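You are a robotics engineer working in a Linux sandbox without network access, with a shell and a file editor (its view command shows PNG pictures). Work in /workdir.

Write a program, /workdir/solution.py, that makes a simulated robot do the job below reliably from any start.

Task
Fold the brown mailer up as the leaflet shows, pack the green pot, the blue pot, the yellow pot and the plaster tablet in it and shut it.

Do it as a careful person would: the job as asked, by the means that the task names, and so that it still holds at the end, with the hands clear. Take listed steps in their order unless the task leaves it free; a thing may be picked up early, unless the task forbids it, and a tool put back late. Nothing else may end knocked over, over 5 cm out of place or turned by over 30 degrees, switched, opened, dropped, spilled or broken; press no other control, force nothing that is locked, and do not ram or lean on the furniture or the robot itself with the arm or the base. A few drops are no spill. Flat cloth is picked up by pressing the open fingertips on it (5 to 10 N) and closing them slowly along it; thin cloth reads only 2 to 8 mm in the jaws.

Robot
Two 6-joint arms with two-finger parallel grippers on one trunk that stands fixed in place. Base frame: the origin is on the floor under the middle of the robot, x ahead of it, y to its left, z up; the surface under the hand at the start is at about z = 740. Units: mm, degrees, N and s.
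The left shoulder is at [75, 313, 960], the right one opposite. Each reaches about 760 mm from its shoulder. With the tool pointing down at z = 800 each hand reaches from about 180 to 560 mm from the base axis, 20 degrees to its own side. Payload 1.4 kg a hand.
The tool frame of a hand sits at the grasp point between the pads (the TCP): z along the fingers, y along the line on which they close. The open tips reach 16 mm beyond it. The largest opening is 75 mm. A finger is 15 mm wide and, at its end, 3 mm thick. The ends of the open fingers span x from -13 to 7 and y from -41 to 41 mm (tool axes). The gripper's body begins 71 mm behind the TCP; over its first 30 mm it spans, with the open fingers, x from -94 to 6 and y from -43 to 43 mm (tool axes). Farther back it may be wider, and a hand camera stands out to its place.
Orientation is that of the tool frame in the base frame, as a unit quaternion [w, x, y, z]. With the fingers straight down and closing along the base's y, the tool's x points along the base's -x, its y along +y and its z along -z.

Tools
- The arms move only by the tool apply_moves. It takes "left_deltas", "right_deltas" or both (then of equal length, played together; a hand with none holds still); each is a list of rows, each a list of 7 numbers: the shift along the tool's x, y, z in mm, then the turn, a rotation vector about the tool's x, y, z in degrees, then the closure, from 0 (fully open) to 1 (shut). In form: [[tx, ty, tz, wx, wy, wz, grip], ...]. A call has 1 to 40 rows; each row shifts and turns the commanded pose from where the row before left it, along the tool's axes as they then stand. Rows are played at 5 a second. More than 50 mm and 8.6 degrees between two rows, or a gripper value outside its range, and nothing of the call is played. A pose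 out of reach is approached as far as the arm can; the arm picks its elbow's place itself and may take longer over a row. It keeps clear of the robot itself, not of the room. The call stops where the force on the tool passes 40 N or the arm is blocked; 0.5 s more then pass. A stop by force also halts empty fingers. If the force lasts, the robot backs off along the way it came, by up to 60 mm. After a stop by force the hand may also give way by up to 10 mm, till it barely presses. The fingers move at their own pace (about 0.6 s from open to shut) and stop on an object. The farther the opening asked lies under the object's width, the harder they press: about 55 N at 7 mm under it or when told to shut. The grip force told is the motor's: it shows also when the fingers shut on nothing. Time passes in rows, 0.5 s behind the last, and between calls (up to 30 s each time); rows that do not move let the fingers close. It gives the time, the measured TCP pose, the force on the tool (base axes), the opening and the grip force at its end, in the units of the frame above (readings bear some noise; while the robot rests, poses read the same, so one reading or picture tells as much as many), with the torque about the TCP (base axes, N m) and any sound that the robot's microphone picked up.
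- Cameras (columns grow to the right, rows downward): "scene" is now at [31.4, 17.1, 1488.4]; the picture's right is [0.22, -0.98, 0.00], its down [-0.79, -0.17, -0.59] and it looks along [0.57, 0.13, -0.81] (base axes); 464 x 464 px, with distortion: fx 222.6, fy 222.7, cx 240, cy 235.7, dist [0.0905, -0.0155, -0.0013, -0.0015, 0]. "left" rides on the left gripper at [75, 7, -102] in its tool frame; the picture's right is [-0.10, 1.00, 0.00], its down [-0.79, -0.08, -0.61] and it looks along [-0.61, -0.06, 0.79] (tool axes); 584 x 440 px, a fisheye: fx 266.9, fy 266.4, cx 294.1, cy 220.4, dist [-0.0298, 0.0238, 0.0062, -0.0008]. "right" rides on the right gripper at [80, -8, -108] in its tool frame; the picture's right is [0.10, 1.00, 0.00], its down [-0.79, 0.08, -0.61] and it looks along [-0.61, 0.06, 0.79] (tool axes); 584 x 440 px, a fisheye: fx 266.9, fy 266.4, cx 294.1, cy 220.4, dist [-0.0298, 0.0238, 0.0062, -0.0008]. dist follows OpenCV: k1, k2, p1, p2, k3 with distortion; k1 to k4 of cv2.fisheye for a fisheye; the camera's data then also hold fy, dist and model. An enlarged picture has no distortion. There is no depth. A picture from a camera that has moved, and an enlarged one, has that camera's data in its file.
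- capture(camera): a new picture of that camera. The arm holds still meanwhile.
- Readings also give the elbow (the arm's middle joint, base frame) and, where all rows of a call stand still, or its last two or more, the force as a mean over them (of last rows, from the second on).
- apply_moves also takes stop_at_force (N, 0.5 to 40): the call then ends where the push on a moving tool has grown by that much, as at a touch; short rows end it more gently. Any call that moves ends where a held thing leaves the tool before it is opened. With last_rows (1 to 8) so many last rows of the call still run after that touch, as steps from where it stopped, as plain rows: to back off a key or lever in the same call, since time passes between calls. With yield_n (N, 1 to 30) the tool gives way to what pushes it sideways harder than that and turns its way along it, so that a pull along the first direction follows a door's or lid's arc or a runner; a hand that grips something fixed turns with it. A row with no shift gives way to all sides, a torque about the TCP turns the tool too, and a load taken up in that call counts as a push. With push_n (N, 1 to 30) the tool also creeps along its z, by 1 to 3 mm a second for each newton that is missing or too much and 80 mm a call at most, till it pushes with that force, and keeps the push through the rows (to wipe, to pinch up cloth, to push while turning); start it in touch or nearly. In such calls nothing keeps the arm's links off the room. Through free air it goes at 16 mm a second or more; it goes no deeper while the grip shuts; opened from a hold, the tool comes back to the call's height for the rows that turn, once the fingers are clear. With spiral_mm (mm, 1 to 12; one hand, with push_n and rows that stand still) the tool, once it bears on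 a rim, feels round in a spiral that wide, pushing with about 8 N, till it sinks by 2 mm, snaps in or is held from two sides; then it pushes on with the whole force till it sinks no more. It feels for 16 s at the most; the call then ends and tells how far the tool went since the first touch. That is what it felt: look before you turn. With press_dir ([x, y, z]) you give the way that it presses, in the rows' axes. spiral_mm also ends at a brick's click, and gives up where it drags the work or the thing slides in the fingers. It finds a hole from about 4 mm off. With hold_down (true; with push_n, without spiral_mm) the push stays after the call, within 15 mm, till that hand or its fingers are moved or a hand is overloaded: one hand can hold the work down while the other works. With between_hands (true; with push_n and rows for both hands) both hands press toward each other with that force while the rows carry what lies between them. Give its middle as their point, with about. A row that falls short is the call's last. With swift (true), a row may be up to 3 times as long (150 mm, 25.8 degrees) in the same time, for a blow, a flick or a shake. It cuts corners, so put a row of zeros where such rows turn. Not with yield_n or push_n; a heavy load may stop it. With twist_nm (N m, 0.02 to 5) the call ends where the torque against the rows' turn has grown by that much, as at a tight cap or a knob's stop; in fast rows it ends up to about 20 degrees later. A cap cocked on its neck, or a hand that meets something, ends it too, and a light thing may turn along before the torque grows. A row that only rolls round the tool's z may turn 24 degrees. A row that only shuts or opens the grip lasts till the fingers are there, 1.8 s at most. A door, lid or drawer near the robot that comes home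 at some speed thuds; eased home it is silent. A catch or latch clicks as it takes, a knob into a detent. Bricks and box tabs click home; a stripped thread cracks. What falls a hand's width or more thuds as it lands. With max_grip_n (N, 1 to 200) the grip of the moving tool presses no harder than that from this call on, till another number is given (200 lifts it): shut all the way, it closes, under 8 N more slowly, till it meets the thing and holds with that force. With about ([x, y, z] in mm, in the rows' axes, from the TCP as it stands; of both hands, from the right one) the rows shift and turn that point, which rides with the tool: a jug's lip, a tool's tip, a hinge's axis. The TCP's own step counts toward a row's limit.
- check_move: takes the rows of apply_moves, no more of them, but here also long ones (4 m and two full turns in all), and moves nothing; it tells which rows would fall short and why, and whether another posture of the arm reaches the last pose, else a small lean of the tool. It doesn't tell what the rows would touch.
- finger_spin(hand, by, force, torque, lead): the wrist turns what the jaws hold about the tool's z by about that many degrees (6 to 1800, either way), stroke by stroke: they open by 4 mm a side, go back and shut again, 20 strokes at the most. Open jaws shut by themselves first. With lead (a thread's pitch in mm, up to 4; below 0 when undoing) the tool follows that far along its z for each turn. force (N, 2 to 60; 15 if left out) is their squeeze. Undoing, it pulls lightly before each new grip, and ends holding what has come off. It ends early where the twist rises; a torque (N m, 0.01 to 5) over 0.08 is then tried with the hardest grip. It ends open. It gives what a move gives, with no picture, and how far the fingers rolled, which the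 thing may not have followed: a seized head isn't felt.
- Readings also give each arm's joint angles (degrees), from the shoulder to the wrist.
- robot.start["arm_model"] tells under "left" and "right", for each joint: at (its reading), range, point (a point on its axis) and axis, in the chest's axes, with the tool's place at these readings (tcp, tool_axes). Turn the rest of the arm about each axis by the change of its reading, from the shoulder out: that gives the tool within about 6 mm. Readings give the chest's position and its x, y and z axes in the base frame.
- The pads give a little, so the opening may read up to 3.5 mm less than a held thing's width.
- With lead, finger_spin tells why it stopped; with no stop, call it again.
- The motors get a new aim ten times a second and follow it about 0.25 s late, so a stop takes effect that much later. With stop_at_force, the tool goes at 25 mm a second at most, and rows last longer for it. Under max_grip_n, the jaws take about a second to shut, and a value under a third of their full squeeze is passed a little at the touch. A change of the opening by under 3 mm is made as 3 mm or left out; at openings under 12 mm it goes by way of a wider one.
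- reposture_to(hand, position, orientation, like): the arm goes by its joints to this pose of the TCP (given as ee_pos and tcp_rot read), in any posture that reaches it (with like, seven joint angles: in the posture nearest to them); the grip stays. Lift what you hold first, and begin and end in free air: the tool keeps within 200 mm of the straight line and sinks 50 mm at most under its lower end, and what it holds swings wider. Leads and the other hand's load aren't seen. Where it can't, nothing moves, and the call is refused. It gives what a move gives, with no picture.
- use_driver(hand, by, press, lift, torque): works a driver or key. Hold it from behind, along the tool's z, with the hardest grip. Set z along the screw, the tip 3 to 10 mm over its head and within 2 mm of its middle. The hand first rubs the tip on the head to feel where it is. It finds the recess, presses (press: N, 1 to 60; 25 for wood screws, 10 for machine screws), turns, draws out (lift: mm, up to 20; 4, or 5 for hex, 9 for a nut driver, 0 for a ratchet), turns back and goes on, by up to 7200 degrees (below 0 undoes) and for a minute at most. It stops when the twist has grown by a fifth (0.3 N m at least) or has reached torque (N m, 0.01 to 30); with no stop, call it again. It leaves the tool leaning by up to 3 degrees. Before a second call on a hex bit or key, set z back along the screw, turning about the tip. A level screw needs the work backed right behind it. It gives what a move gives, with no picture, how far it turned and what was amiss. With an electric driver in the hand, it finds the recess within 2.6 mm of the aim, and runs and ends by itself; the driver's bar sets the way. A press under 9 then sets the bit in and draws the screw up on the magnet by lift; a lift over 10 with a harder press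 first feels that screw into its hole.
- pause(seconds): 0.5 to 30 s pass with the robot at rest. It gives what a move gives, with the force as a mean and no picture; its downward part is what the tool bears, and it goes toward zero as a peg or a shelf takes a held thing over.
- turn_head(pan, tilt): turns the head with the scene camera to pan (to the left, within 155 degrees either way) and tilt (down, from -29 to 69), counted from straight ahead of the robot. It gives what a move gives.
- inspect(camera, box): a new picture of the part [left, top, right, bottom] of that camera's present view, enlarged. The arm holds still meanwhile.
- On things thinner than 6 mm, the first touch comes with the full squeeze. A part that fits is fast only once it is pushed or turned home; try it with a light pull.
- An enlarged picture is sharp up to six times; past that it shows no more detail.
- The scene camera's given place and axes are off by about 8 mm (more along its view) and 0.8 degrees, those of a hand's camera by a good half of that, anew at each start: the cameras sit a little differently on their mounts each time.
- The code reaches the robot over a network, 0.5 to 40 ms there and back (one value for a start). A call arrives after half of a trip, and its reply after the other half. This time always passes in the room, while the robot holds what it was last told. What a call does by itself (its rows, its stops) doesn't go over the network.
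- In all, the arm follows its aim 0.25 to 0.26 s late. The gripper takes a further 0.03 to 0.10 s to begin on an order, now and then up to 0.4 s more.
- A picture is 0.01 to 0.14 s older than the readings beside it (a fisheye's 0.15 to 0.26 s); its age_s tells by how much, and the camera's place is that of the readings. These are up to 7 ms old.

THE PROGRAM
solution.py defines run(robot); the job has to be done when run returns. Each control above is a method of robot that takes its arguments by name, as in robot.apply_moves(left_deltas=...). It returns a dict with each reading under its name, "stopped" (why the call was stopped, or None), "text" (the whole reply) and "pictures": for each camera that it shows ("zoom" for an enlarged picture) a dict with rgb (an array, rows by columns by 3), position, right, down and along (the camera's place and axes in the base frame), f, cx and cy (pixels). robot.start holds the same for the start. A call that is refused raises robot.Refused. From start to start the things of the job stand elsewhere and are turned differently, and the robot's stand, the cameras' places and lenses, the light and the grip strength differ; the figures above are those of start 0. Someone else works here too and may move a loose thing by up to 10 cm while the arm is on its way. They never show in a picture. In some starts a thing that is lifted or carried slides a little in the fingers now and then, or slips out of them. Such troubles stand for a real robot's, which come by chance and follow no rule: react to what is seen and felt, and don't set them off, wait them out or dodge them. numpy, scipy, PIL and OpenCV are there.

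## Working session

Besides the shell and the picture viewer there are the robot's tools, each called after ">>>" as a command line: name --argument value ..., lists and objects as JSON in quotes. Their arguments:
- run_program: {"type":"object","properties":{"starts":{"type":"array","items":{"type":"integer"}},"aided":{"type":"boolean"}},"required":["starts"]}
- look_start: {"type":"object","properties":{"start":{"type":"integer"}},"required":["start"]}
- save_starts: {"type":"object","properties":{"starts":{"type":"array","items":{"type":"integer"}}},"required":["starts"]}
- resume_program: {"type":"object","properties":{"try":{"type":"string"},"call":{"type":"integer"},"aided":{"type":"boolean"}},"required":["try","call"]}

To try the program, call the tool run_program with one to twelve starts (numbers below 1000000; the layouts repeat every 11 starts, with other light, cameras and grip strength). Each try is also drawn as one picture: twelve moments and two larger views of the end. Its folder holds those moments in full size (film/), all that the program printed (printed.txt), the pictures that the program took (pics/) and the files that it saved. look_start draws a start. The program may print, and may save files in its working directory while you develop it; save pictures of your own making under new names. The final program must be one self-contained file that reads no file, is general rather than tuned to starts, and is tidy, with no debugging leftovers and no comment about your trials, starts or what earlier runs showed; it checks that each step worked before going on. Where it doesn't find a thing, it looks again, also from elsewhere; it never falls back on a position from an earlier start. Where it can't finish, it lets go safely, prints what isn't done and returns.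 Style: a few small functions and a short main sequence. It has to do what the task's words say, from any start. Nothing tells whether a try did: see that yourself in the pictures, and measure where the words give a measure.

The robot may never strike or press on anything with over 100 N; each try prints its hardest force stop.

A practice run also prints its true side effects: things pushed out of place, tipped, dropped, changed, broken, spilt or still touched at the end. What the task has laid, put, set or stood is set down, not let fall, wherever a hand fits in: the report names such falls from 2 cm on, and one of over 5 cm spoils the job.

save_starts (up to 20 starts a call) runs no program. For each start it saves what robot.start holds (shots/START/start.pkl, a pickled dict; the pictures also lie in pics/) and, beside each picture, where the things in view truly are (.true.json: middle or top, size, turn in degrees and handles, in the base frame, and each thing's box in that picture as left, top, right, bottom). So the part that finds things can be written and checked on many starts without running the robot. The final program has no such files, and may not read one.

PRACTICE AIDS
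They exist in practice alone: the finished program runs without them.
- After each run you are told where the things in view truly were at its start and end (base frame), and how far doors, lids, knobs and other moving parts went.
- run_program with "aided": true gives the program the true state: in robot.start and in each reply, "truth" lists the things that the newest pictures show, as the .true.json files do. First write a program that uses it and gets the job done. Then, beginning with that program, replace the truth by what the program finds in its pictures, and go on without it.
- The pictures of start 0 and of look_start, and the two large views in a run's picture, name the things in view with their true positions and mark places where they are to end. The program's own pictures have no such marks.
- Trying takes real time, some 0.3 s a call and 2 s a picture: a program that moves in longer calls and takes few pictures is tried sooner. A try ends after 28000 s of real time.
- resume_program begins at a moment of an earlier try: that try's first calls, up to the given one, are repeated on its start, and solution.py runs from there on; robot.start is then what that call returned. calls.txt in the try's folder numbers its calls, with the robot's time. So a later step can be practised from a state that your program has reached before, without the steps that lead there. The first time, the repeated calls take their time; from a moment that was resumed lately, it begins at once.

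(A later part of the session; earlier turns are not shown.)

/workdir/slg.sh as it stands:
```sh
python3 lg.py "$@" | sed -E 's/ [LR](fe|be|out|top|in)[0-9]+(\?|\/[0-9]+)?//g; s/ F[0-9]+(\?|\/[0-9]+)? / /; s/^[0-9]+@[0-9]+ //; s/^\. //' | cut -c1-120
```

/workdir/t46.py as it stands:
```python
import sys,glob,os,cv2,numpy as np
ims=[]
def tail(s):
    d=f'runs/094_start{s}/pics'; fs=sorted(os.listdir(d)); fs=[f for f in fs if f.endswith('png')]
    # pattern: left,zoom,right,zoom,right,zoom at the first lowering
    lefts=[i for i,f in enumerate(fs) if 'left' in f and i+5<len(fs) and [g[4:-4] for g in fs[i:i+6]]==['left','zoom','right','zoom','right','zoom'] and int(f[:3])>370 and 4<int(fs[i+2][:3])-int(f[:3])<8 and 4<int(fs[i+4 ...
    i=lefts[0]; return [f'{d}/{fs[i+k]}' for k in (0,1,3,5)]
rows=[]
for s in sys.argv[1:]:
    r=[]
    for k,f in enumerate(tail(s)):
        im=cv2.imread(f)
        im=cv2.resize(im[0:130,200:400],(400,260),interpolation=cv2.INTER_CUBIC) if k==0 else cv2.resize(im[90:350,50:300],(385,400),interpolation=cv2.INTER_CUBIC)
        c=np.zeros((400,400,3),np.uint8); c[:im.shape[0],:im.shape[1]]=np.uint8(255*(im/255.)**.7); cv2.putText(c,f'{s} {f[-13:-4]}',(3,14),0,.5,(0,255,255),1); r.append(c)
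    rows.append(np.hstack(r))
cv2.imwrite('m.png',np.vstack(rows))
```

```bash
cd /workdir && for s in 093_start73 093_start76 093_start66 095_start78 095_start79; do echo "== $s"; awk '/done wing/{f=1} f' runs/$s/log.txt | sed -E 's/ [LR](fe|be|out|top|in)[0-9]+(\?|\/[0-9]+)?//g; s/ F[0-9]+(\?|\/[0-9]+)? / /; s/^[0-9]+@[0-9]+ //; s/^ *\. //' | awk '/soften_flap/{f=1} f' | grep -v "soften\|press_flap" | cut -c1-130 | head -32; done
```

```text
== 093_start73
look fold_flap r q0.92 [410 -39 -90] err [ 2.2 -0.4 -0.6] B91 lid6 flap100/105 Lwing166/163 Rwing90/94
fold_flap 169 r [ 35   6 150] off [  5  -8 -13] w40.8 F 4 flap108
look fold_flap r q0.94 [410 -39 -90] err [ 2.1 -0.7 -0.7] B92 lid5 flap103/108 Lwing166/163 Rwing88/94
fold_flap 169 r [ 35   7 148] off [  5  -8 -12] w40.8 F 4 
look fold_flap r q0.93 [411 -39 -90] err [ 2.4 -0.7 -0.6] B92 lid4 flap105/109 Lwing166/163 Rwing87/94
fold_flap 169 r [ 35   8 145] off [  5  -9 -12] w40.8 F 5 flap113
look fold_flap r q0.90 [411 -39 -90] err [ 2.4 -1.  -0.6] B92 lid4 flap110/113 Lwing166/163 Rwing87/94
leave_wing 105 l [215  10 150] off [-1 -2 -1] w45.0 F 5 Lwing95
look shut l q0.92 [412 -40 -92] err [ 1.5 -0.5 -0.8] B92 lid4 flap103/112 Lwing96 Rwing92
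lower_lid 187 r [ 35  12 145] off [  3  -8 -12] w34.1 F 7 flap118
lower_lid 187 r [ 33  12 138] off [ 4 -8 -5] w33.8 F 8 
lower_lid 187 r [ 31  -1 122] off [ 5 -3 -3] w34.1 F 5 lid14 flap128
lower_lid 187 r [ 30 -17 105] off [5 3 2] w33.8 F 6 lid24 flap131
look lower_lid r q0.56 [411 -38 -92] err [ 0.7  1.4 -1. ] B91 lid43/24 flap101/131 Lwing96 Rwing91
lower_lid 187 r [ 30 -32  83] off [5 6 4] w34.1 F 7 lid40
lower_lid 187 r [ 30 -39  69] off [ 7 -3 -7] w34.1 F 7 lid65 flap121
lower_lid 187 r [ 29 -35  68] off [  8  -8 -11] w33.8 F 6 lid69
lower_lid 187 r [ 27 -30  64] off [ 9 -8 -9] w34.3 F 8 
look lower_lid r q0.87 [412 -38 -92] err [-1.7  0.4 -0.8] B93 lid76/71 flap126/120 Lwing97 Rwing90/94
lower_lid 194 r [ 35 -18  69] off [0 9 1] w50.2 F 5 lid75 flap101
lower_lid 195 r [ 35 -20  51] off [0 9 2] w70.2 F 14 lid91 flap88
lower_lid 197 r [ 35 -20 155] off [ 4  1 -2] w70.2 F 2 
lid_is_shut 227 l [ 435 -133  200] off [-1 -1  0] w74.9 F 4 
lid_is_shut 228 r [190 -40 130] off [ 1 -2 -1] w74.9 F 5 
look lid_is_shut r q0.88 [409 -40 -92] err [-1.  -1.8 -0.7] B93 lid84/91 flap85/88 Lwing95 Rwing95
lid_is_shut 231 r [ 365 -100  202] off [ 1  0 -1] w74.9 F 3 
SHUT? True
== done shut 20:20:58
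== 093_start76
look fold_flap r q0.95 [403 -33 -92] err [2.2 0.3 0.2] B91 lid3 flap103/108 Lwing159/164 Rwing91/96
fold_flap 169 r [ 37   6 147] off [ 4 -3 -9] w41.0 F 6 
look fold_flap r q0.92 [402 -33 -92] err [1.8 0.3 0.2] B91 lid3 flap104/109 Lwing159/164 Rwing90/96
fold_flap 169 r [ 37   7 145] off [ 4 -3 -9] w40.8 F 4 flap113
look fold_flap r q0.95 [402 -33 -92] err [2.  0.2 0.2] B91 lid3 flap109/113 Lwing159/164 Rwing90/96
leave_wing 105 l [215  10 150] off [-2  0 -1] w45.2 F 6 Lwing99
look shut l q0.75 [401 -33 -93] err [-0.4  0.9 -0.3] B93 lid2 flap102/113 Lwing100 Rwing89/96
lower_lid 187 r [ 35  12 141] off [ 4 -4 -8] w34.0 F 5 lid6 flap120
lower_lid 187 r [ 32   9 134] off [ 7 -4 -4] w34.0 F 6 lid9 flap122
lower_lid 187 r [ 29  -5 120] off [ 8  2 -1] w34.2 F 7 lid15 flap127
lower_lid 187 r [ 27 -22 102] off [8 6 2] w33.8 F 6 lid28
look lower_lid r q0.62 [402 -30 -93] err [1.4 4.2 0.4] B87/92 lid50/28 flap113/128 Lwing101 Rwing89/96
lower_lid 187 r [ 27 -36  83] off [10  0 -6] w34.0 F 7 lid55 flap120
lower_lid 187 r [ 26 -35  77] off [ 12  -4 -10] w34.0 F 7 lid63 flap118
lower_lid 187 r [ 24 -33  71] off [ 14  -8 -14] w33.8 F 6 lid70 flap115
lower_lid 187 r [ 22 -29  66] off [ 13  -7 -11] w34.2 F 8 
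look lower_lid r q0.92 [407 -26 -93] err [ 0.6  3.8 -0.5] B93 lid80/70 flap123/115 Lwing101 Rwing89/96
lower_lid 194 r [ 35 -18  69] off [ 4  5 -1] w50.2 F 4 lid79 flap99
lower_lid 195 r [ 35 -20  51] off [4 8 3] w70.2 F 16 lid91 flap88
lower_lid 197 r [ 35 -20 155] off [3 3 0] w70.2 F 4 
lid_is_shut 227 l [ 419 -138  204] off [-1 -2 -2] w75.0 F 5 
lid_is_shut 228 r [190 -40 130] off [ 1 -1  0] w75.0 F 5 
look lid_is_shut r q0.79 [407 -31 -93] err [ 1.4 -1.2 -0.6] B94 lid84/91 flap86 Lwing95? Rwing95
lid_is_shut 231 r [377 -92 199] off [1 0 2] w75.0 F 2 
SHUT? True
== done shut 20:22:06
== 093_start66
look fold_flap r q0.95 [401  34 -92] err [3.4 0.8 0.1] B92? lid5 flap104/108 Lwing164/168 Rwing91/96
fold_flap 169 r [ 35   6 145] off [  5  -5 -11] w40.6 F 6 flap114
look fold_flap r q0.95 [401  33 -92] err [3.6 0.4 0.1] B92? lid5 flap112 Lwing164/168 Rwing90/96
leave_wing 105 l [215  10 150] off [-1  0  1] w44.9 F 3 Lwing101
look shut l q0.92 [401  32 -93] err [ 0.5 -0.  -0.2] B94 lid3/7 flap108/113 Lwing102 Rwing91/96
lower_lid 187 r [ 35  12 140] off [ 4 -6 -8] w34.8 F 6 flap118
lower_lid 187 r [ 32  10 134] off [ 6 -9 -4] w34.8 F 10 lid11
lower_lid 187 r [ 29  -1 120] off [  8 -10  -1] w34.8 F 10 lid20
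lower_lid 187 r [ 28 -12 103] off [ 5 -5 -3] w33.4 F 6 lid39
look lower_lid r q0.90 [411  37 -94] err [ 0.6  0.1 -0.4] B91 lid40 flap117 Lwing103? Rwing93/96
lower_lid 187 r [ 29 -25  87] off [ 7 -2 -7] w33.8 F 7 lid51
lower_lid 187 r [ 29 -31  79] off [  6   0 -10] w33.8 F 6 lid58
lower_lid 187 r [ 29 -35  71] off [  6   1 -10] w33.8 F 5 lid64 flap116
lower_lid 187 r [ 29 -37  63] off [ 6  1 -9] w34.8 F 5 lid69 flap111
look lower_lid r q0.87 [419  40 -93] err [-0.3  1.3 -0.3] B94 lid81/69 flap89/111 Lwing103? Rwing93/96
lower_lid 194 r [ 35 -18  69] off [ 3 10 -2] w50.4 F 6 lid76 flap100
lower_lid 195 r [ 35 -20  51] off [ 4 10  0] w70.3 F 14 lid91 flap88
lower_lid 197 r [ 35 -19 155] off [ 6  3 -5] w70.3 F 4 
lid_is_shut 227 l [ 351 -151  198] off [-2 -4  1] w74.9 F 2 
lid_is_shut 228 r [190 -40 130] off [ 4  3 -1] w74.9 F 6 
look lid_is_shut r q0.79 [418  37 -94] err [ 1.3 -0.4  0. ] B94 lid87/91 flap86 Lwing95? Rwing95
lid_is_shut 231 r [447 -96 196] off [2 0 2] w74.9 F 3 
SHUT? True
== done shut 20:19:25
== 095_start78
look fold_flap r q0.90 [400  33 -94] err [ 3.  -0.5 -0.5] B93? lid4 flap105/109 Lwing167 Rwing90/98
fold_flap 169 r [ 35   2 149] off [  5  -5 -13] w40.9 F 5 
look fold_flap r q0.84 [401  32 -94] err [ 3.2 -1.4 -0.6] B93? lid4 flap106/109 Lwing167 Rwing90/98
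fold_flap 169 r [ 34   3 146] off [  5  -6 -11] w40.6 F 4 
look fold_flap r q0.81 [401  32 -94] err [ 3.3 -1.5 -0.6] B93? lid4 flap106/109 Lwing167 Rwing89/98
leave_wing 105 l [215  10 150] off [ 0 -1 -1] w45.1 F 4 Lwing101
look shut l q0.93 [401  31 -95] err [ 2.3 -1.  -0.2] B94/91 lid3/7 flap103/110 Lwing99 Rwing97
lower_lid 187 r [ 35  12 146] off [  5  -7 -10] w35.0 F 7 flap114
lower_lid 187 r [ 31  11 137] off [  8 -10  -7] w35.0 F 10 lid10 flap118
lower_lid 187 r [ 28   0 123] off [ 10 -12  -2] w35.0 F 6 lid18
lower_lid 187 r [ 26 -10 104] off [ 5 -6 -2] w33.0 F 5 lid36
look lower_lid r q0.94 [414  38 -94] err [ 2.2  0.1 -0.4] B93 lid34 flap115 Lwing100? Rwing95
lower_lid 187 r [ 29 -23  86] off [ 4 -4 -5] w33.0 F 7 lid53
lower_lid 187 r [ 30 -30  77] off [ 3 -3 -7] w33.3 F 7 lid61 flap115
lower_lid 187 r [ 32 -33  69] off [ 4 -6 -9] w33.9 F 5 lid68 flap106
lower_lid 187 r [ 31 -31  62] off [ 4 -4 -5] w36.7 F 5 flap110
look lower_lid r q0.73 [423  40 -93] err [-0.7  0.1  0.1] B93 lid82/70 flap122/111 Lwing99? Rwing95/98
lower_lid 194 r [ 35 -18  69] off [2 9 1] w50.4 F 7 lid77 flap100
lower_lid 195 r [ 35 -20  51] off [ 3 10  3] w70.3 F 14 lid91 flap88
lower_lid 197 r [ 35 -20 155] off [ 5  2 -3] w70.3 F 3 
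lid_is_shut 227 l [ 353 -154  198] off [0 1 0] w75.0 F 5 
lid_is_shut 228 r [190 -40 130] off [ 2  0 -1] w75.0 F 5 
look lid_is_shut r q0.84 [423  41 -94] err [ 2.6  2.  -0. ] B94 lid90 flap90 Lwing95? Rwing95
lid_is_shut 231 r [449 -99 203] off [0 0 1] w75.0 F 2 
SHUT? True
== done shut 21:19:58
== 095_start79
look fold_flap r q0.79 [418  39 -95] err [ 3.9 -0.6  0.1] B93? lid3/6 flap106/110 Lwing163 Rwing91/97
leave_wing 105 l [215  10 150] off [0 0 2] w44.8 F 7 flap109 Lwing100
look shut l q0.89 [415  37 -96] err [ 0.4 -1.   0.1] B94/91 lid2/6 flap103/109 Lwing100 Rwing89/97
lower_lid 187 r [ 35  12 142] off [ 2 -5 -8] w34.3 F 9 flap118
lower_lid 187 r [ 33   9 135] off [ 3 -6 -3] w34.3 F 9 lid9
lower_lid 187 r [ 32  -3 119] off [ 4 -7  1] w34.3 F 8 B92 lid19
lower_lid 187 r [ 31 -15 100] off [ 4 -6  0] w33.2 F 6 lid34 flap124
look lower_lid r q0.81 [418  38 -96] err [ 2.6  1.  -0.3] B93 lid30/34 flap120/124 Lwing99? Rwing89/97
lower_lid 187 r [ 31 -24  83] off [ 5 -7 -5] w33.5 F 7 lid49 flap128
lower_lid 187 r [ 30 -28  76] off [ 6 -6 -7] w33.5 F 6 lid56
lower_lid 187 r [ 29 -30  69] off [ 6 -4 -6] w33.7 F 7 lid61
lower_lid 187 r [ 29 -32  59] off [ 6 -4 -8] w34.8 F 7 lid71 flap123
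look lower_lid r q0.92 [419  40 -95] err [ 0.3  1.9 -0.3] B93 lid69 flap125 Lwing100? Rwing87/97
lower_lid 194 r [ 35 -18  69] off [ 0 10  3] w50.0 F 6 lid73 flap101
lower_lid 195 r [ 35 -20  51] off [2 8 2] w70.1 F 14 lid91 flap88
lower_lid 197 r [ 35 -20 155] off [ 3  3 -3] w70.1 F 5 
lid_is_shut 227 l [ 347 -160  199] off [0 0 0] w74.8 F 5 
lid_is_shut 228 r [190 -40 130] off [ 1 -1 -2] w75.0 F 6 
look lid_is_shut r q0.88 [413  37 -97] err [ 2.5 -0.2 -0.8] B94 lid88/91 flap86 Lwing95? Rwing95
lid_is_shut 231 r [451 -63 195] off [ 1  1 -1] w75.0 F 3 
SHUT? True
== done shut 21:18:31
```

```bash
cd /workdir && sed -n 1,135p src/h_fold.py; cat dryall.sh; ls *.py | tr '\n' ' '
```

```text
from g_lay import *

# ---------------------------------------------------------------- folding the tray

def slope(angle):
    """The way along a panel that rises towards the front at an angle."""
    return turn(-angle, 0, 0) @ -Y


def wall_point(u, pitch, angle, r):
    """A place r up the front wall, which stands at an angle to the table while the base is pitched up about its back edge."""
    return vec(u, 49, 1.5) + 98.2 * slope(pitch) + r * slope(angle)


def wall_tool(angle, lean):
    return turn(90 - angle, 0, 0) @ turn(0, lean, 0) @ tool(-Z, X)


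def side_tool(lean, aside):
    return turn(0, lean, 0) @ turn(aside, 0, 0) @ tool(-Z, -Y)


def end_tool(lean, spin):
    return turn(0, 0, spin) @ turn(0, lean, 0) @ tool(-Z, -X)


class Holder:
    """A hand that pinches the front wall."""

    def __init__(self, hand, lean, angle=85):
        self.hand, self.lean, self.frame = hand, lean, hand.rig.mailer.pose
        self.u, v, z = hand.tip()
        self.r = z - 1.5
        self.shift = (v - wall_point(0, 0, angle, self.r)[1]) * Y

    def at(self, pitch, angle, press=10, frame=None):
        p = wall_point(self.u, pitch, angle, self.r) + self.shift
        return self.hand.at(p, wall_tool(angle, self.lean), 0, -press * Z, frame=frame or self.frame)

    def go(self, *stops, step=15):
        self.hand.go(*(self.at(*stop) for stop in stops), step=step)
        require(self.hand.width() > 1, 'the front wall slipped out')


def release(rig, angle=65):
    """The holder lets the front wall down to an angle and leaves it."""
    holder, rig.holder = rig.holder, None
    if holder:
        holder.hand.go(holder.at(0, angle, 0))
        holder.hand.let_go(30, 75, vec(90, 0, 40))
        rig.mailer.angles['front'] = min(rig.mailer.angles['front'], angle)
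        holder.hand.home()


def hold_front(rig, hand, lean, u=55):
    """Has the hand hold the creased front wall upright."""
    def at(angle, r, width, press=0, shift=NONE):
        return hand.at(wall_point(u, 0, angle, r) + shift, wall_tool(max(angle, 62), lean), width, -press * Z)

    if rig.holder and rig.holder.hand is hand:
        return
    release(rig)
    angle = np.clip(rig.look(doubt={'front': (10, 90)})['front'], 30, 88)
    hand.travel(at(angle, 70, 36, shift=vec(20, 0, 55)))
    angle = np.clip(rig.look(hand)['front'], 30, 88)
    steep = max(angle, 68)
    hand.go(at(angle, 62, 36, shift=vec(8, 0, 25)), at(angle, 52, 36, shift=8 * Z), at(angle, 36, 36), *(at(steep, 22, w) for w in (26, 15, 7, 0, 0)), step=13)
    require(1 < hand.width() < 5, 'the front wall is not in the hand')
    hand.go(*(at(a, 22, 0, 8) for a in np.linspace(steep, 85, 4)), step=10)
    rig.look(expect={'front': 85})
    rig.holder = Holder(hand, lean)


def get_under(rig, u, push):
    """A fingertip of the left hand pushes on the front edge, lifts it by friction and rolls under it. Tells whether it did."""
    hand = rig.hands[L]

    def finger(p, angle=76, lean=-8, spin=15, force=NONE):
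        return hand.at(p, turn(0, 0, -spin) @ wall_tool(angle, lean), 64, force, finger=-Y - Z)

    hand.travel(finger((u, -116, 45)))
    rig.look(hand)
    hand.go(*(finger((u, -111, z), force=f * -Z) for z, f in ((10, 0), (6, 0), (2, 0), (-1, 3))))
    z = hand.tip()[2]
    hand.go(finger((u, -100, z), force=(0, 0, -3)), finger((u, -100, z), force=(0, push, -3)), step=8)
    touch = vec(0, hand.tip()[1] + 100, z)
    stops = (0,), (1,), (2,), (3,), (4, 76, 0), (5, 76, 15), (5, 76, 30), (6, 66, 30, 5), (8, 56, 30, 0), (11, 52, 30, 0)
    if touch[1] < 14:
        hand.go(*(finger(wall_point(u, a, a, 51) - 1.5 * slope(a + 90) + touch, *how, force=(.5 + a / 60) * slope(a + 90) - push * slope(a))
                  for a, *how in stops), step=4, slow=2)
    if hand.tip()[1] < -78:
        return True
    hand.go(shifted(hand.aim, 25 * Z)._replace(force=NONE))
    return False


def lift_front(rig):
    """The right hand holds the back wall down while the left one gets under the front edge and pinches it."""
    left, right, u = rig.hands[L], rig.hands[R], 42

    def press(z, force=0, spin=-55, u=42):
        return right.at((u, 88, z), turn(tilt, 0, 0) @ turn(0, 0, 10) @ turn(0, 25 + tilt * .7, 0) @ tool(-Z, heading(spin)), 0, (0, 0, -force))

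    for tilt in range(0, 41, 4):
        if right.reaches(press(3), 44):
            break
    right.travel(press(70))
    right.go(press(12), press(7), press(3), press(3, 22), step=25)
    pinched = any(get_under(rig, u, push) for push in vec(7, 7, 6.3, 6.6) - rig.tries * .5)
    if pinched:
        right.go(press(3, 16, -25), step=25)
        left.go(*(left.at(wall_point(u, a, a, r) - 1.5 * slope(a + 90), wall_tool(50, 30), w, (.5 + a / 60) * slope(a + 90) - push * slope(a), -Y - Z)
                  for a, r, w, push in ((15, 51, 64, 6), (20, 50, 58, 6), (28, 46, 50, 5), (36, 36, 42, 3), (44, 26, 34, 1), (50, 20, 30, 0))), step=8)
        left.go(*(left.at(wall_point(u, 50, 50, 20), wall_tool(50, 30), w, 1.5 * slope(140)) for w in (19, 7, 0, 0)))
        pinched = 1 < left.width() < 5
    right.go(press(5, 0, -25), press(60, 0, -25, 60), press(120, 0, -25, 220), step=30)
    right.home()
    require(pinched, 'the front edge did not come up')
    rig.holder = Holder(left, 30)
    rig.holder.u, rig.holder.r, rig.holder.shift = u, 20, NONE


def crease_back(rig, pitch):
    """The holder lifts the blank, lowers it on to its far end and turns the base over on to the back wall; then sets it down."""
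    holder, work = rig.holder, work_places(rig)[1]
    start, bent = holder.frame, rig.mailer.angles['front'] * .5

    def at(frame, pitch, angle, rise=0, press=0, back=0):
        return holder.at(pitch, angle, press, frame @ Pose((0, -back, rise)))

    def turned(t):
        return on_table(*work.p[:2], SQUARE + (ASKEW - SQUARE) * t)

    askew = turned(1)
    way = [at(between(start, askew @ Pose((0, -25, 0)), t), pitch + (85 - pitch) * t, 55 + (30 + bent) * t, 8 + 120 * t) for t in np.linspace(0, 1, 8)]
for a in "$@"; do python3 dry2.py $a 2>&1 | cut -c1-180 | tail -8; done
build.py clear.py dev.py dry.py dry2.py exp_front.py final.py hook.py kin.py lg.py lib.py main_dev.py main_reopen.py model.py mont.py rect.py s2.py showlog.py solution.py steps.py t1.py t10.py t11.py t12.py t13.py t14.py t15.py t16.py t17.py t18.py t19.py t2.py t20.py t21.py t22.py t23.py t24.py t25.py t26.py t27.py t28.py t29.py t3.py t30.py t31.py t32.py t33.py t34.py t35.py t36.py t37.py t38.py t39.py t4.py t40.py t41.py t42.py t43.py t44.py t45.py t46.py t47.py t48.py t49.py t5.py t50.py t6.py t7.py t8.py t9.py x29.py x30.py x_lift.py 
```

```bash
cd /workdir && sed -n 135,330p src/h_fold.py; cat dry2.py; cat t37.py
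```

```text
    way = [at(between(start, askew @ Pose((0, -25, 0)), t), pitch + (85 - pitch) * t, 55 + (30 + bent) * t, 8 + 120 * t) for t in np.linspace(0, 1, 8)]
    way += [at(askew, 85 + 15 * t, 85 + 15 * t + bent, 128 * (1 - t), 0, 25 * (1 - t)) for t in np.linspace(.2, 1, 5)]
    holder.hand.go(*way, step=20)
    holder.hand.go(*(at(askew, a, min(a + bent, 156), 0, 6) for a in range(100, 141, 10)), at(askew, 147, 156, press=7))
    rig.wait(5)
    way = [at(askew, a, a, rise) for a, rise in ((135, 5), (120, 15), (105, 20), (90, 20), (75, 20))]
    way += [at(turned(1 - t), 70 - 50 * t, 75 + 15 * t, 12) for t in np.linspace(0, 1, 8)]
    holder.hand.go(*way, at(work, 8, 90, 5), step=20)
    holder.frame = work
    holder.go((0, 85, 8), step=8)
    rig.mailer = Mailer(work, rig.mailer.angles)
    rig.look(expect={'front': 85, 'back': 75}, doubt={'back': (0, 100)})
    rig.holder = Holder(holder.hand, holder.lean)


def raise_walls(rig):
    """Leaflet 2: the front and back walls."""
    angles = rig.look()
    if angles['front'] < 20:
        rig.holder = None
        lay_square(rig)
        lift_front(rig)
        crease_back(rig, 50)
    if rig.mailer.angles['back'] < 66:
        hold_front(rig, rig.hands[L], 30, 40)
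        crease_back(rig, 0)
    require(rig.mailer.angles['back'] > 62, 'the back wall does not stay up')


def fold_ear(rig, hand, wall):
    name, side = f'{hand.h} {wall} ear', -1 if wall == 'front' else 1
    flip, Q = vec(1, -side, 1), end_tool(33, 10 * (side < 0))

    def at(angle, r=32, gap=3, push=0, shift=NONE):
        hinge = vec(99.7, side * (49 + 18.5 / np.tan(np.radians(rig.mailer.angles[wall]))), 20)
        return hand.at(hinge + flip * (r * heading(angle) - gap * heading(angle + 90)) + shift, Q, 0, flip * push * heading(angle + 90))

    hand.travel(at(-45, 40, shift=vec(45, 0, 60)))
    rig.look(hand)
    hand.go(at(-45, 40, shift=vec(45, 0, 35)), at(-45, 40, shift=vec(45, 0, 10)), at(-45, 40), step=20)
    hand.go(at(-20, 36), *(at(a, min(32, 38 - a / 14), push=1.5) for a in (0, 15, 30, 45, 60, 75, 90, 110, 130, 150)), at(165, 26, 0, 2), step=10)
    rig.wait(3)
    hand.go(*(at(a, 30, 8) for a in (115, 90, 60)), at(50, 30, 10, shift=vec(35, 0, 25)), at(50, 30, 10, shift=vec(70, 0, 50)), step=20)
    require(rig.look(hand, {name: 95}, {name: (0, 130)})[name] > 75, f'the {name} does not stay in')


def fold_ears(rig, h):
    """Leaflet 3, on one side."""
    for wall in ('front', 'back'):
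        if rig.mailer.angles[f'{h} {wall} ear'] < 75:
            hold_front(rig, rig.hands[OTHER[h]], 30 if h == R else 15, 40 if h == R else 55)
            fold_ear(rig, rig.hands[h], wall)


def side_aim(hand, u, z, lean, width, press=0, v=-12, aside=25):
    """Jaws across the side wall; the place is that of the upper, inner finger."""
    return hand.at((u, v, z), side_tool(lean, aside), width, -press * Z, finger=Z - X)


def crease_side(rig):
    """The holder pitches the base so that the right hand gets under the side flap and can crease it."""
    hand, name = rig.hands[R], 'right outer'
    if rig.mailer.angles[name] > 25:
        return

    def way(*stops):
        return [side_aim(hand, u, z, 45, 0, v=-20, aside=15) for u, z in stops]

    hold_front(rig, rig.hands[L], 30, 40)
    hand.travel(*way((265, 60)))
    rig.look(hand)
    rig.holder.go((10, 88, 0), (20, 88, 0), (30, 88, 0))
    hand.go(*way((228, 12), (196, 10), (190, 28)), step=10)
    rig.holder.go((15, 82, 0), (5, 75, 0), (0, 75, 10))
    hand.go(*way((178, 48), (160, 68), (135, 82), (110, 86), (95, 84)), step=10)
    rig.wait(2)
    hand.go(*way((125, 82), (160, 66), (195, 45), (245, 55)))
    require(rig.look(hand, {name: 42, 'front': 75}, {name: (0, 70)})[name] > 25, 'the right side wall does not stay up')


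def ears_aim(hand, z, width, press=0, aside=.3):
    return hand.at((76, 2, z), end_tool(40, 4), width, (0, aside * press, -press))


def bear_on_ears(rig):
    """The left hand's fingers press on the left ears, which stands the front and back walls up; the holder leaves."""
    hand = rig.hands[L]
    at = partial(ears_aim, hand)
    hold_front(rig, rig.hands[R], 15)
    rig.holder.go((0, 80))
    hand.travel(at(100, 44))
    rig.look(hand, {'front': 80})
    hand.go(at(85, 44), at(70, 44), at(58, 44), at(54, 44), at(50, 44), at(46, 44, 4))
    rig.move({hand: [at(43, 36, 6), at(40, 28, 8), at(37, 20, 12), at(36, 14, 12)],
              rig.holder.hand: [rig.holder.at(0, a, 5) for a in (85, 89, 91, 91)]}, 6)
    hand.go(at(36, 14, 12, 0))
    release(rig, 90)
    hand.go(at(36, 14, 6, 0), at(36, 19, 6, 0), at(36, 19, 6, 0))


def roll_side(rig, hand, bear=lambda press: None):
    """Leaflet 4 and 5 on one side: up with the wall, over the ears and down. A wall that is curled already is stood up from outside.

    bear sets the other hand's press: a hard one keeps the tray from sliding, but leans the lid into the wall's way."""
    holder = rig.hands[OTHER[hand.h]]
    held = holder.pose().p
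    if rig.mailer.angles[hand.h + ' top'] < 30:
        up = (185, 42, 45, 0), (172, 57, 45, 15), (163, 66, 45, 35), (154, 72, 45, 58), (134, 80, 45, 58), (114, 82, 45, 58)
        over = (96, 78, 45, 62), (82, 73, 45, 66), (70, 66, 45, 66)
        down = (66, 50, 32, 62), (69, 36, 20, 54), (75, 23, 10, 44), (81, 14, 5, 34, 2), (86, 13, 5, 24, 2)
    else:
        up = (160, 75, 45, 62), (105, 78, 45, 62)
        over = (56, 76, 45, 62), (58, 58, 38, 55)
        down = (69, 40, 28, 38), (78, 24, 14, 27), (85, 14, 5, 21, 2)
    for stops, press in ((up, 6), (over, 11), (down, 6)):
        bear(press)
        hand.go(*(side_aim(hand, *stop) for stop in stops), step=9)
        require(np.linalg.norm(hand.lag()) < 22 and np.linalg.norm(holder.pose().p - held) < 25, f'the {hand.h} wall does not roll')
    hand.go(*[side_aim(hand, 98, 13, 3, 0)] * 8, step=8, max_grip_n=25)


def pinch_wall(rig, hand):
    """Takes a rolled side wall from above."""
    hand.travel(side_aim(hand, 81, 100, 5, 36))
    rig.look(hand)
    hand.go(*(side_aim(hand, u, z, 5, w) for u, z, w in ((81, 70, 36), (81, 16, 36), (86, 14, 24), (93, 13, 12), *[(99, 13, 0)] * 4)), step=10, max_grip_n=25)
    require(5 < hand.width() < 12, f'the {hand.h} wall is not in the hand')


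def seat_tab(rig, hand, clicks):
    """Rocks the pinched wall, which draws the inner wall down till its tab clicks. The hand keeps its pinch."""
    h = hand.h
    for lean, press in ((-6, 10), (-15, 10), (3, 0), (-6, 10), (-15, 10), (-20, 10), (3, 0), (-10, 14), (-20, 14)):
        if rig.clicks == clicks:
            hand.go(*[side_aim(hand, 99, 13, lean, 0, press)] * 2, step=8)
    hand.go(*[side_aim(hand, 99, 13, 0, 0)] * 2)
    require(rig.clicks > clicks or stands(rig, h), f'the {h} tab did not click')
    rig.mailer.angles.update({f'{h} outer': 90, f'{h} top': 82, f'{h} inner': 98, f'{h} front ear': 90, f'{h} back ear': 90, 'front': 88, 'back': 87})


def stands(rig, h):
    """Whether the side wall was seen to stay upright by itself, which it does only with its tab in the slot."""
    return rig.mailer.angles[h + ' outer'] > 82


def roll_right(rig):
    left, right, clicks = rig.hands[L], rig.hands[R], rig.clicks
    if stands(rig, R):
        pinch_wall(rig, right)
        return seat_tab(rig, right, clicks)
    crease_side(rig)
    bear_on_ears(rig)
    right.travel(side_aim(right, 235, 55, 45, 0))
    rig.look(right, {'front': 88, 'back': 87})
    roll_side(rig, right, lambda press: left.go(ears_aim(left, 36, 19, press, 0)))
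    seat_tab(rig, right, clicks)
    left.let_go(35, 0, 80 * Z)


def get_under_left(rig):
    """The right hand tips the tray by its finished wall so that the left one gets under the other flap."""
    left, right = rig.hands[L], rig.hands[R]
    if right.width() > 15:
        pinch_wall(rig, right)
    left.travel(side_aim(left, 260, 60, 45, 0))
    rig.look(left)
    grip, foot = shifted(right.aim, -right.lag() * (1, 1, 0)), rig.mailer.pose((104, 0, 0))

    def tipped(angle, press=0):
        return grip._replace(pose=grip.pose.moved(np.r_[NONE, angle * rig.mailer.pose.Q[:, 1]], foot), force=-press * Z)

    right.go(tipped(5), tipped(11))
    left.go(*(side_aim(left, u, z, 45, 0) for u, z in ((228, 14), (194, 12), (190, 30))), step=10)
    right.go(tipped(4), tipped(0, 10))
    rig.look()


def roll_left(rig):
    left, right, clicks = rig.hands[L], rig.hands[R], rig.clicks
    if stands(rig, L):
        pinch_wall(rig, left)
    else:
        get_under_left(rig)
        roll_side(rig, left)
        right.let_go(26, 0, 85 * Z)
        right.home()
    seat_tab(rig, left, clicks)
    left.let_go(26, 0, 85 * Z)
"""Kinematic dry run of the new code: python3 dry2.py x y [dx dy dyaw] [steps]"""
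import sys; sys.path.insert(0,'/workdir/src')
import dry,pickle,numpy as np
import j_main as J, f_move as F, g_lay as G, h_fold as H, i_shut as I, d_arm as D
from j_main import *
np.set_printoptions(precision=1,suppress=True,linewidth=200)
class Fake(dry.Fake):
    def reply(s,**k):
        r=super().reply(); r['stopped']=None; r['heard']='click'; return r
    def apply_moves(s,**k):
        import io,contextlib
        o=io.StringIO()
        with contextlib.redirect_stdout(o): r=super().apply_moves(**k)
        f=sys._getframe(2)
        while f.f_code.co_name in('go','travel','move','let_go','home','insist'): f=f.f_back
        if o.getvalue(): print('  ','phys' if s.phys else 'cmd ',f.f_code.co_name,f.f_lineno,o.getvalue().split(' ',3)[3].strip())
        return r
def look(rig,hand=None,expect=None,doubt=None):
    rig.mailer=rig.mailer.folded(expect or {}); 
    for n in (doubt or {}):
        if 'wing' in n: rig.mailer.angles[n]=97
    return rig.mailer.angles
Rig.look=look; I.lid_is_shut=lambda r:[r.hands[L].home(),r.hands[R].travel(r.hands[R].at((190,-40,130),wall_tool(90,30),OPEN)),r.hands[R].home()]; Rig.from_hand=lambda s,h:None
Hand.joints=lambda s:getattr(s,'goal',vec(s.rig.reply[s.h+'_joint angles'])[JOINTS])
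Hand.width=lambda s:max(s.aim.width,getattr(s,'holding',2.2)) if s.aim else 75
TH={}
def search(rig,names):
    for h in rig.hands.values(): h.home()
    return {n:TH[n] for n in names}
def find_thing(view,name,p,span,shade=0):
    for h in RIG.hands.values(): h.holding=40 if name==TABLET else 36
    return 1,TH[name]
G.search=I.search=search; G.find_thing=find_thing; I.pack=pack=I.put_in
def run(x,y,d=(0,0,0),phys=False,only=None):
    global RIG
    f=Fake(0); f.phys=phys
    F.SPRING=D.SPRING*(1e9 if phys else 1); F.FRICTION=D.FRICTION*(0 if phys else 1)
    rig=RIG=Rig(f); rig.table=Table(x-125,y+370,None,None); flat,work,last=work_places(rig)
    rig.mailer=Mailer(flat@Pose((d[0],d[1],0),turn(0,0,d[2])))
    for k,n in enumerate(THINGS): TH[n]=on_table(430+60*(k%2),300 if k<2 else -250,-80)
    for h in rig.hands.values(): h.home()
    def jolt(r,work=work): r.mailer=Mailer(work@Pose((d[0],d[1],0),turn(0,0,d[2])),r.mailer.angles); [setattr(h,'holding',2.2) for h in r.hands.values()]
    steps=[('lift',lift_front),('back',lambda r:crease_back(r,50)),('earsR',lambda r:fold_ears(r,R)),('side',crease_side),('jolt',jolt),('earsL',lambda r:fold_ears(r,L)),('rollR',roll_right),('rollL',roll_left),('straight',straighten),
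           *[('pack',lambda r,n=n:pack(r,n)) for n in THINGS],("jolt",lambda r:jolt(r,last)),('wing',lambda r:fold_wing(r,R)),('shut',shut),('half',lambda r:r.mailer.angles.update(lid=39,flap=65)),('reopen',reopen)]
    for name,g in steps:
        try: g(rig)
        except Trouble as e:
            import traceback; tb=traceback.extract_tb(sys.exc_info()[2]); print('  TROUBLE',name,e,[(t.name,t.lineno) for t in tb if t.name not in('run','<lambda>','move','solve','require','<listcomp>')])
            for h in rig.hands.values(): h.command=reading_pose(rig.reply,h.h)
        if only==name: break
    print('phys' if phys else 'cmd',x,y,d,'calls',f.n,'time',round(f.t))
if __name__=='__main__':
    a=[float(v) for v in sys.argv[1:6]]
    for phys in(False,True): run(a[0],a[1],a[2:] or (0,0,0),phys,sys.argv[6] if len(sys.argv)>6 else None)
import pickle,sys,glob
sys.path.insert(0,'/workdir'); import hook
from hook import *
rig,n,name=pickle.load(open('runs/083_start47/state_wing.pkl','rb'))
for place in ((443,36,-79),(388,30,-91),(380,-38,-93),(412,33,-89)):
    rig.mailer=Mailer(on_table(*place),rig.mailer.angles); out=[]
    def mv(ways,*a,**o):
        for h,aims in ways.items():
            for aim in aims:
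                q,miss=h.inverse(aim.pose,h.goal); h.goal=q; h.aim=aim; h.command=aim.pose
            out.append(f'{h.h[0]}{np.round(q).astype(int).tolist()} m{miss:.0f} {h.reaches(aim)}'); rig.reply[h.h+'_joint angles']=np.insert(h.goal-h.error,2,0).tolist()
    rig.move=mv; rig.look=lambda *a,**k:{'lid':0}; rig.wait=lambda s:0
    rig.mailer.angles["left wing"]=98; reopen(rig); print(place,*out,sep='\n  ')
```

```bash
cd /workdir && ls runs/094_start78 runs/094_start79; cat runs/094_start78/printed.txt; wc runs/094_start78/calls.txt; ls runs/094_start78/pics | grep png | tail -60 | tr '\n' ' '; sed -n '425,460p' runs/094_start78/calls.txt | cut -c1-220
```

```text
runs/094_start78:
calls.txt
film
film.png
pics
printed.txt
solution.py

runs/094_start79:
calls.txt
film
film.png
pics
printed.txt
solution.py
shutting the lid: the lid does not come down
shutting the lid: the arms were in each other's way
letting go: the arms were in each other's way
letting go: the arms were in each other's way
letting go: the arms were in each other's way
shutting the lid: the arms were in each other's way
letting go: the arms were in each other's way
letting go: the arms were in each other's way
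letting go: the arms were in each other's way
shutting the lid: a place is out of reach
Not done: shutting the lid
  513  2052 11394 runs/094_start78/calls.txt
368_left.png 369_zoom.png 372_zoom.png 374_right.png 375_zoom.png 383_zoom.png 384_zoom.png 387_right.png 388_zoom.png 391_zoom.png 393_left.png 394_zoom.png 404_right.png 405_zoom.png 419_right.png 420_zoom.png 429_right.png 430_zoom.png 432_left.png 433_zoom.png 438_right.png 439_zoom.png 444_right.png 445_zoom.png 460_zoom.png 462_left.png 463_zoom.png 466_right.png 467_zoom.png 471_right.png 472_zoom.png 473_right.png 476_left.png 477_zoom.png 478_scene.png 479_zoom.png 499_zoom.png 501_left.png 502_zoom.png 506_right.png 507_zoom.png 510_right.png 511_zoom.png 512_right.png 515_left.png 516_zoom.png 517_scene.png 518_zoom.png 538_zoom.png 540_left.png 541_zoom.png 545_right.png 546_zoom.png 549_right.png 550_zoom.png 551_right.png 554_left.png 555_zoom.png 556_scene.png 557_zoom.png 425 756.0 s apply_moves
426 761.2 s apply_moves
427 761.6 s capture
428 761.6 s inspect
429 761.7 s capture
430 761.8 s inspect
431 764.6 s apply_moves
432 770.7 s apply_moves
433 771.4 s reposture_to
434 772.2 s reposture_to
435 773.0 s reposture_to
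436 773.7 s reposture_to
437 776.5 s apply_moves
438 781.2 s apply_moves
439 782.0 s reposture_to
440 784.4 s apply_moves
441 785.1 s reposture_to
442 785.9 s reposture_to
443 786.6 s reposture_to
444 788.4 s apply_moves
445 789.1 s reposture_to
446 789.9 s reposture_to
447 790.6 s reposture_to
448 792.2 s apply_moves
449 792.9 s reposture_to
450 793.0 s inspect
451 797.4 s apply_moves
452 797.8 s capture
453 797.8 s inspect
454 809.2 s apply_moves
455 812.5 s apply_moves
456 812.9 s capture
457 812.9 s inspect
458 823.7 s apply_moves
459 829.0 s apply_moves
460 829.4 s capture
```

```bash
cd /workdir && python3 t46.py 78 79 77 && echo ok
```

```text
ok
```

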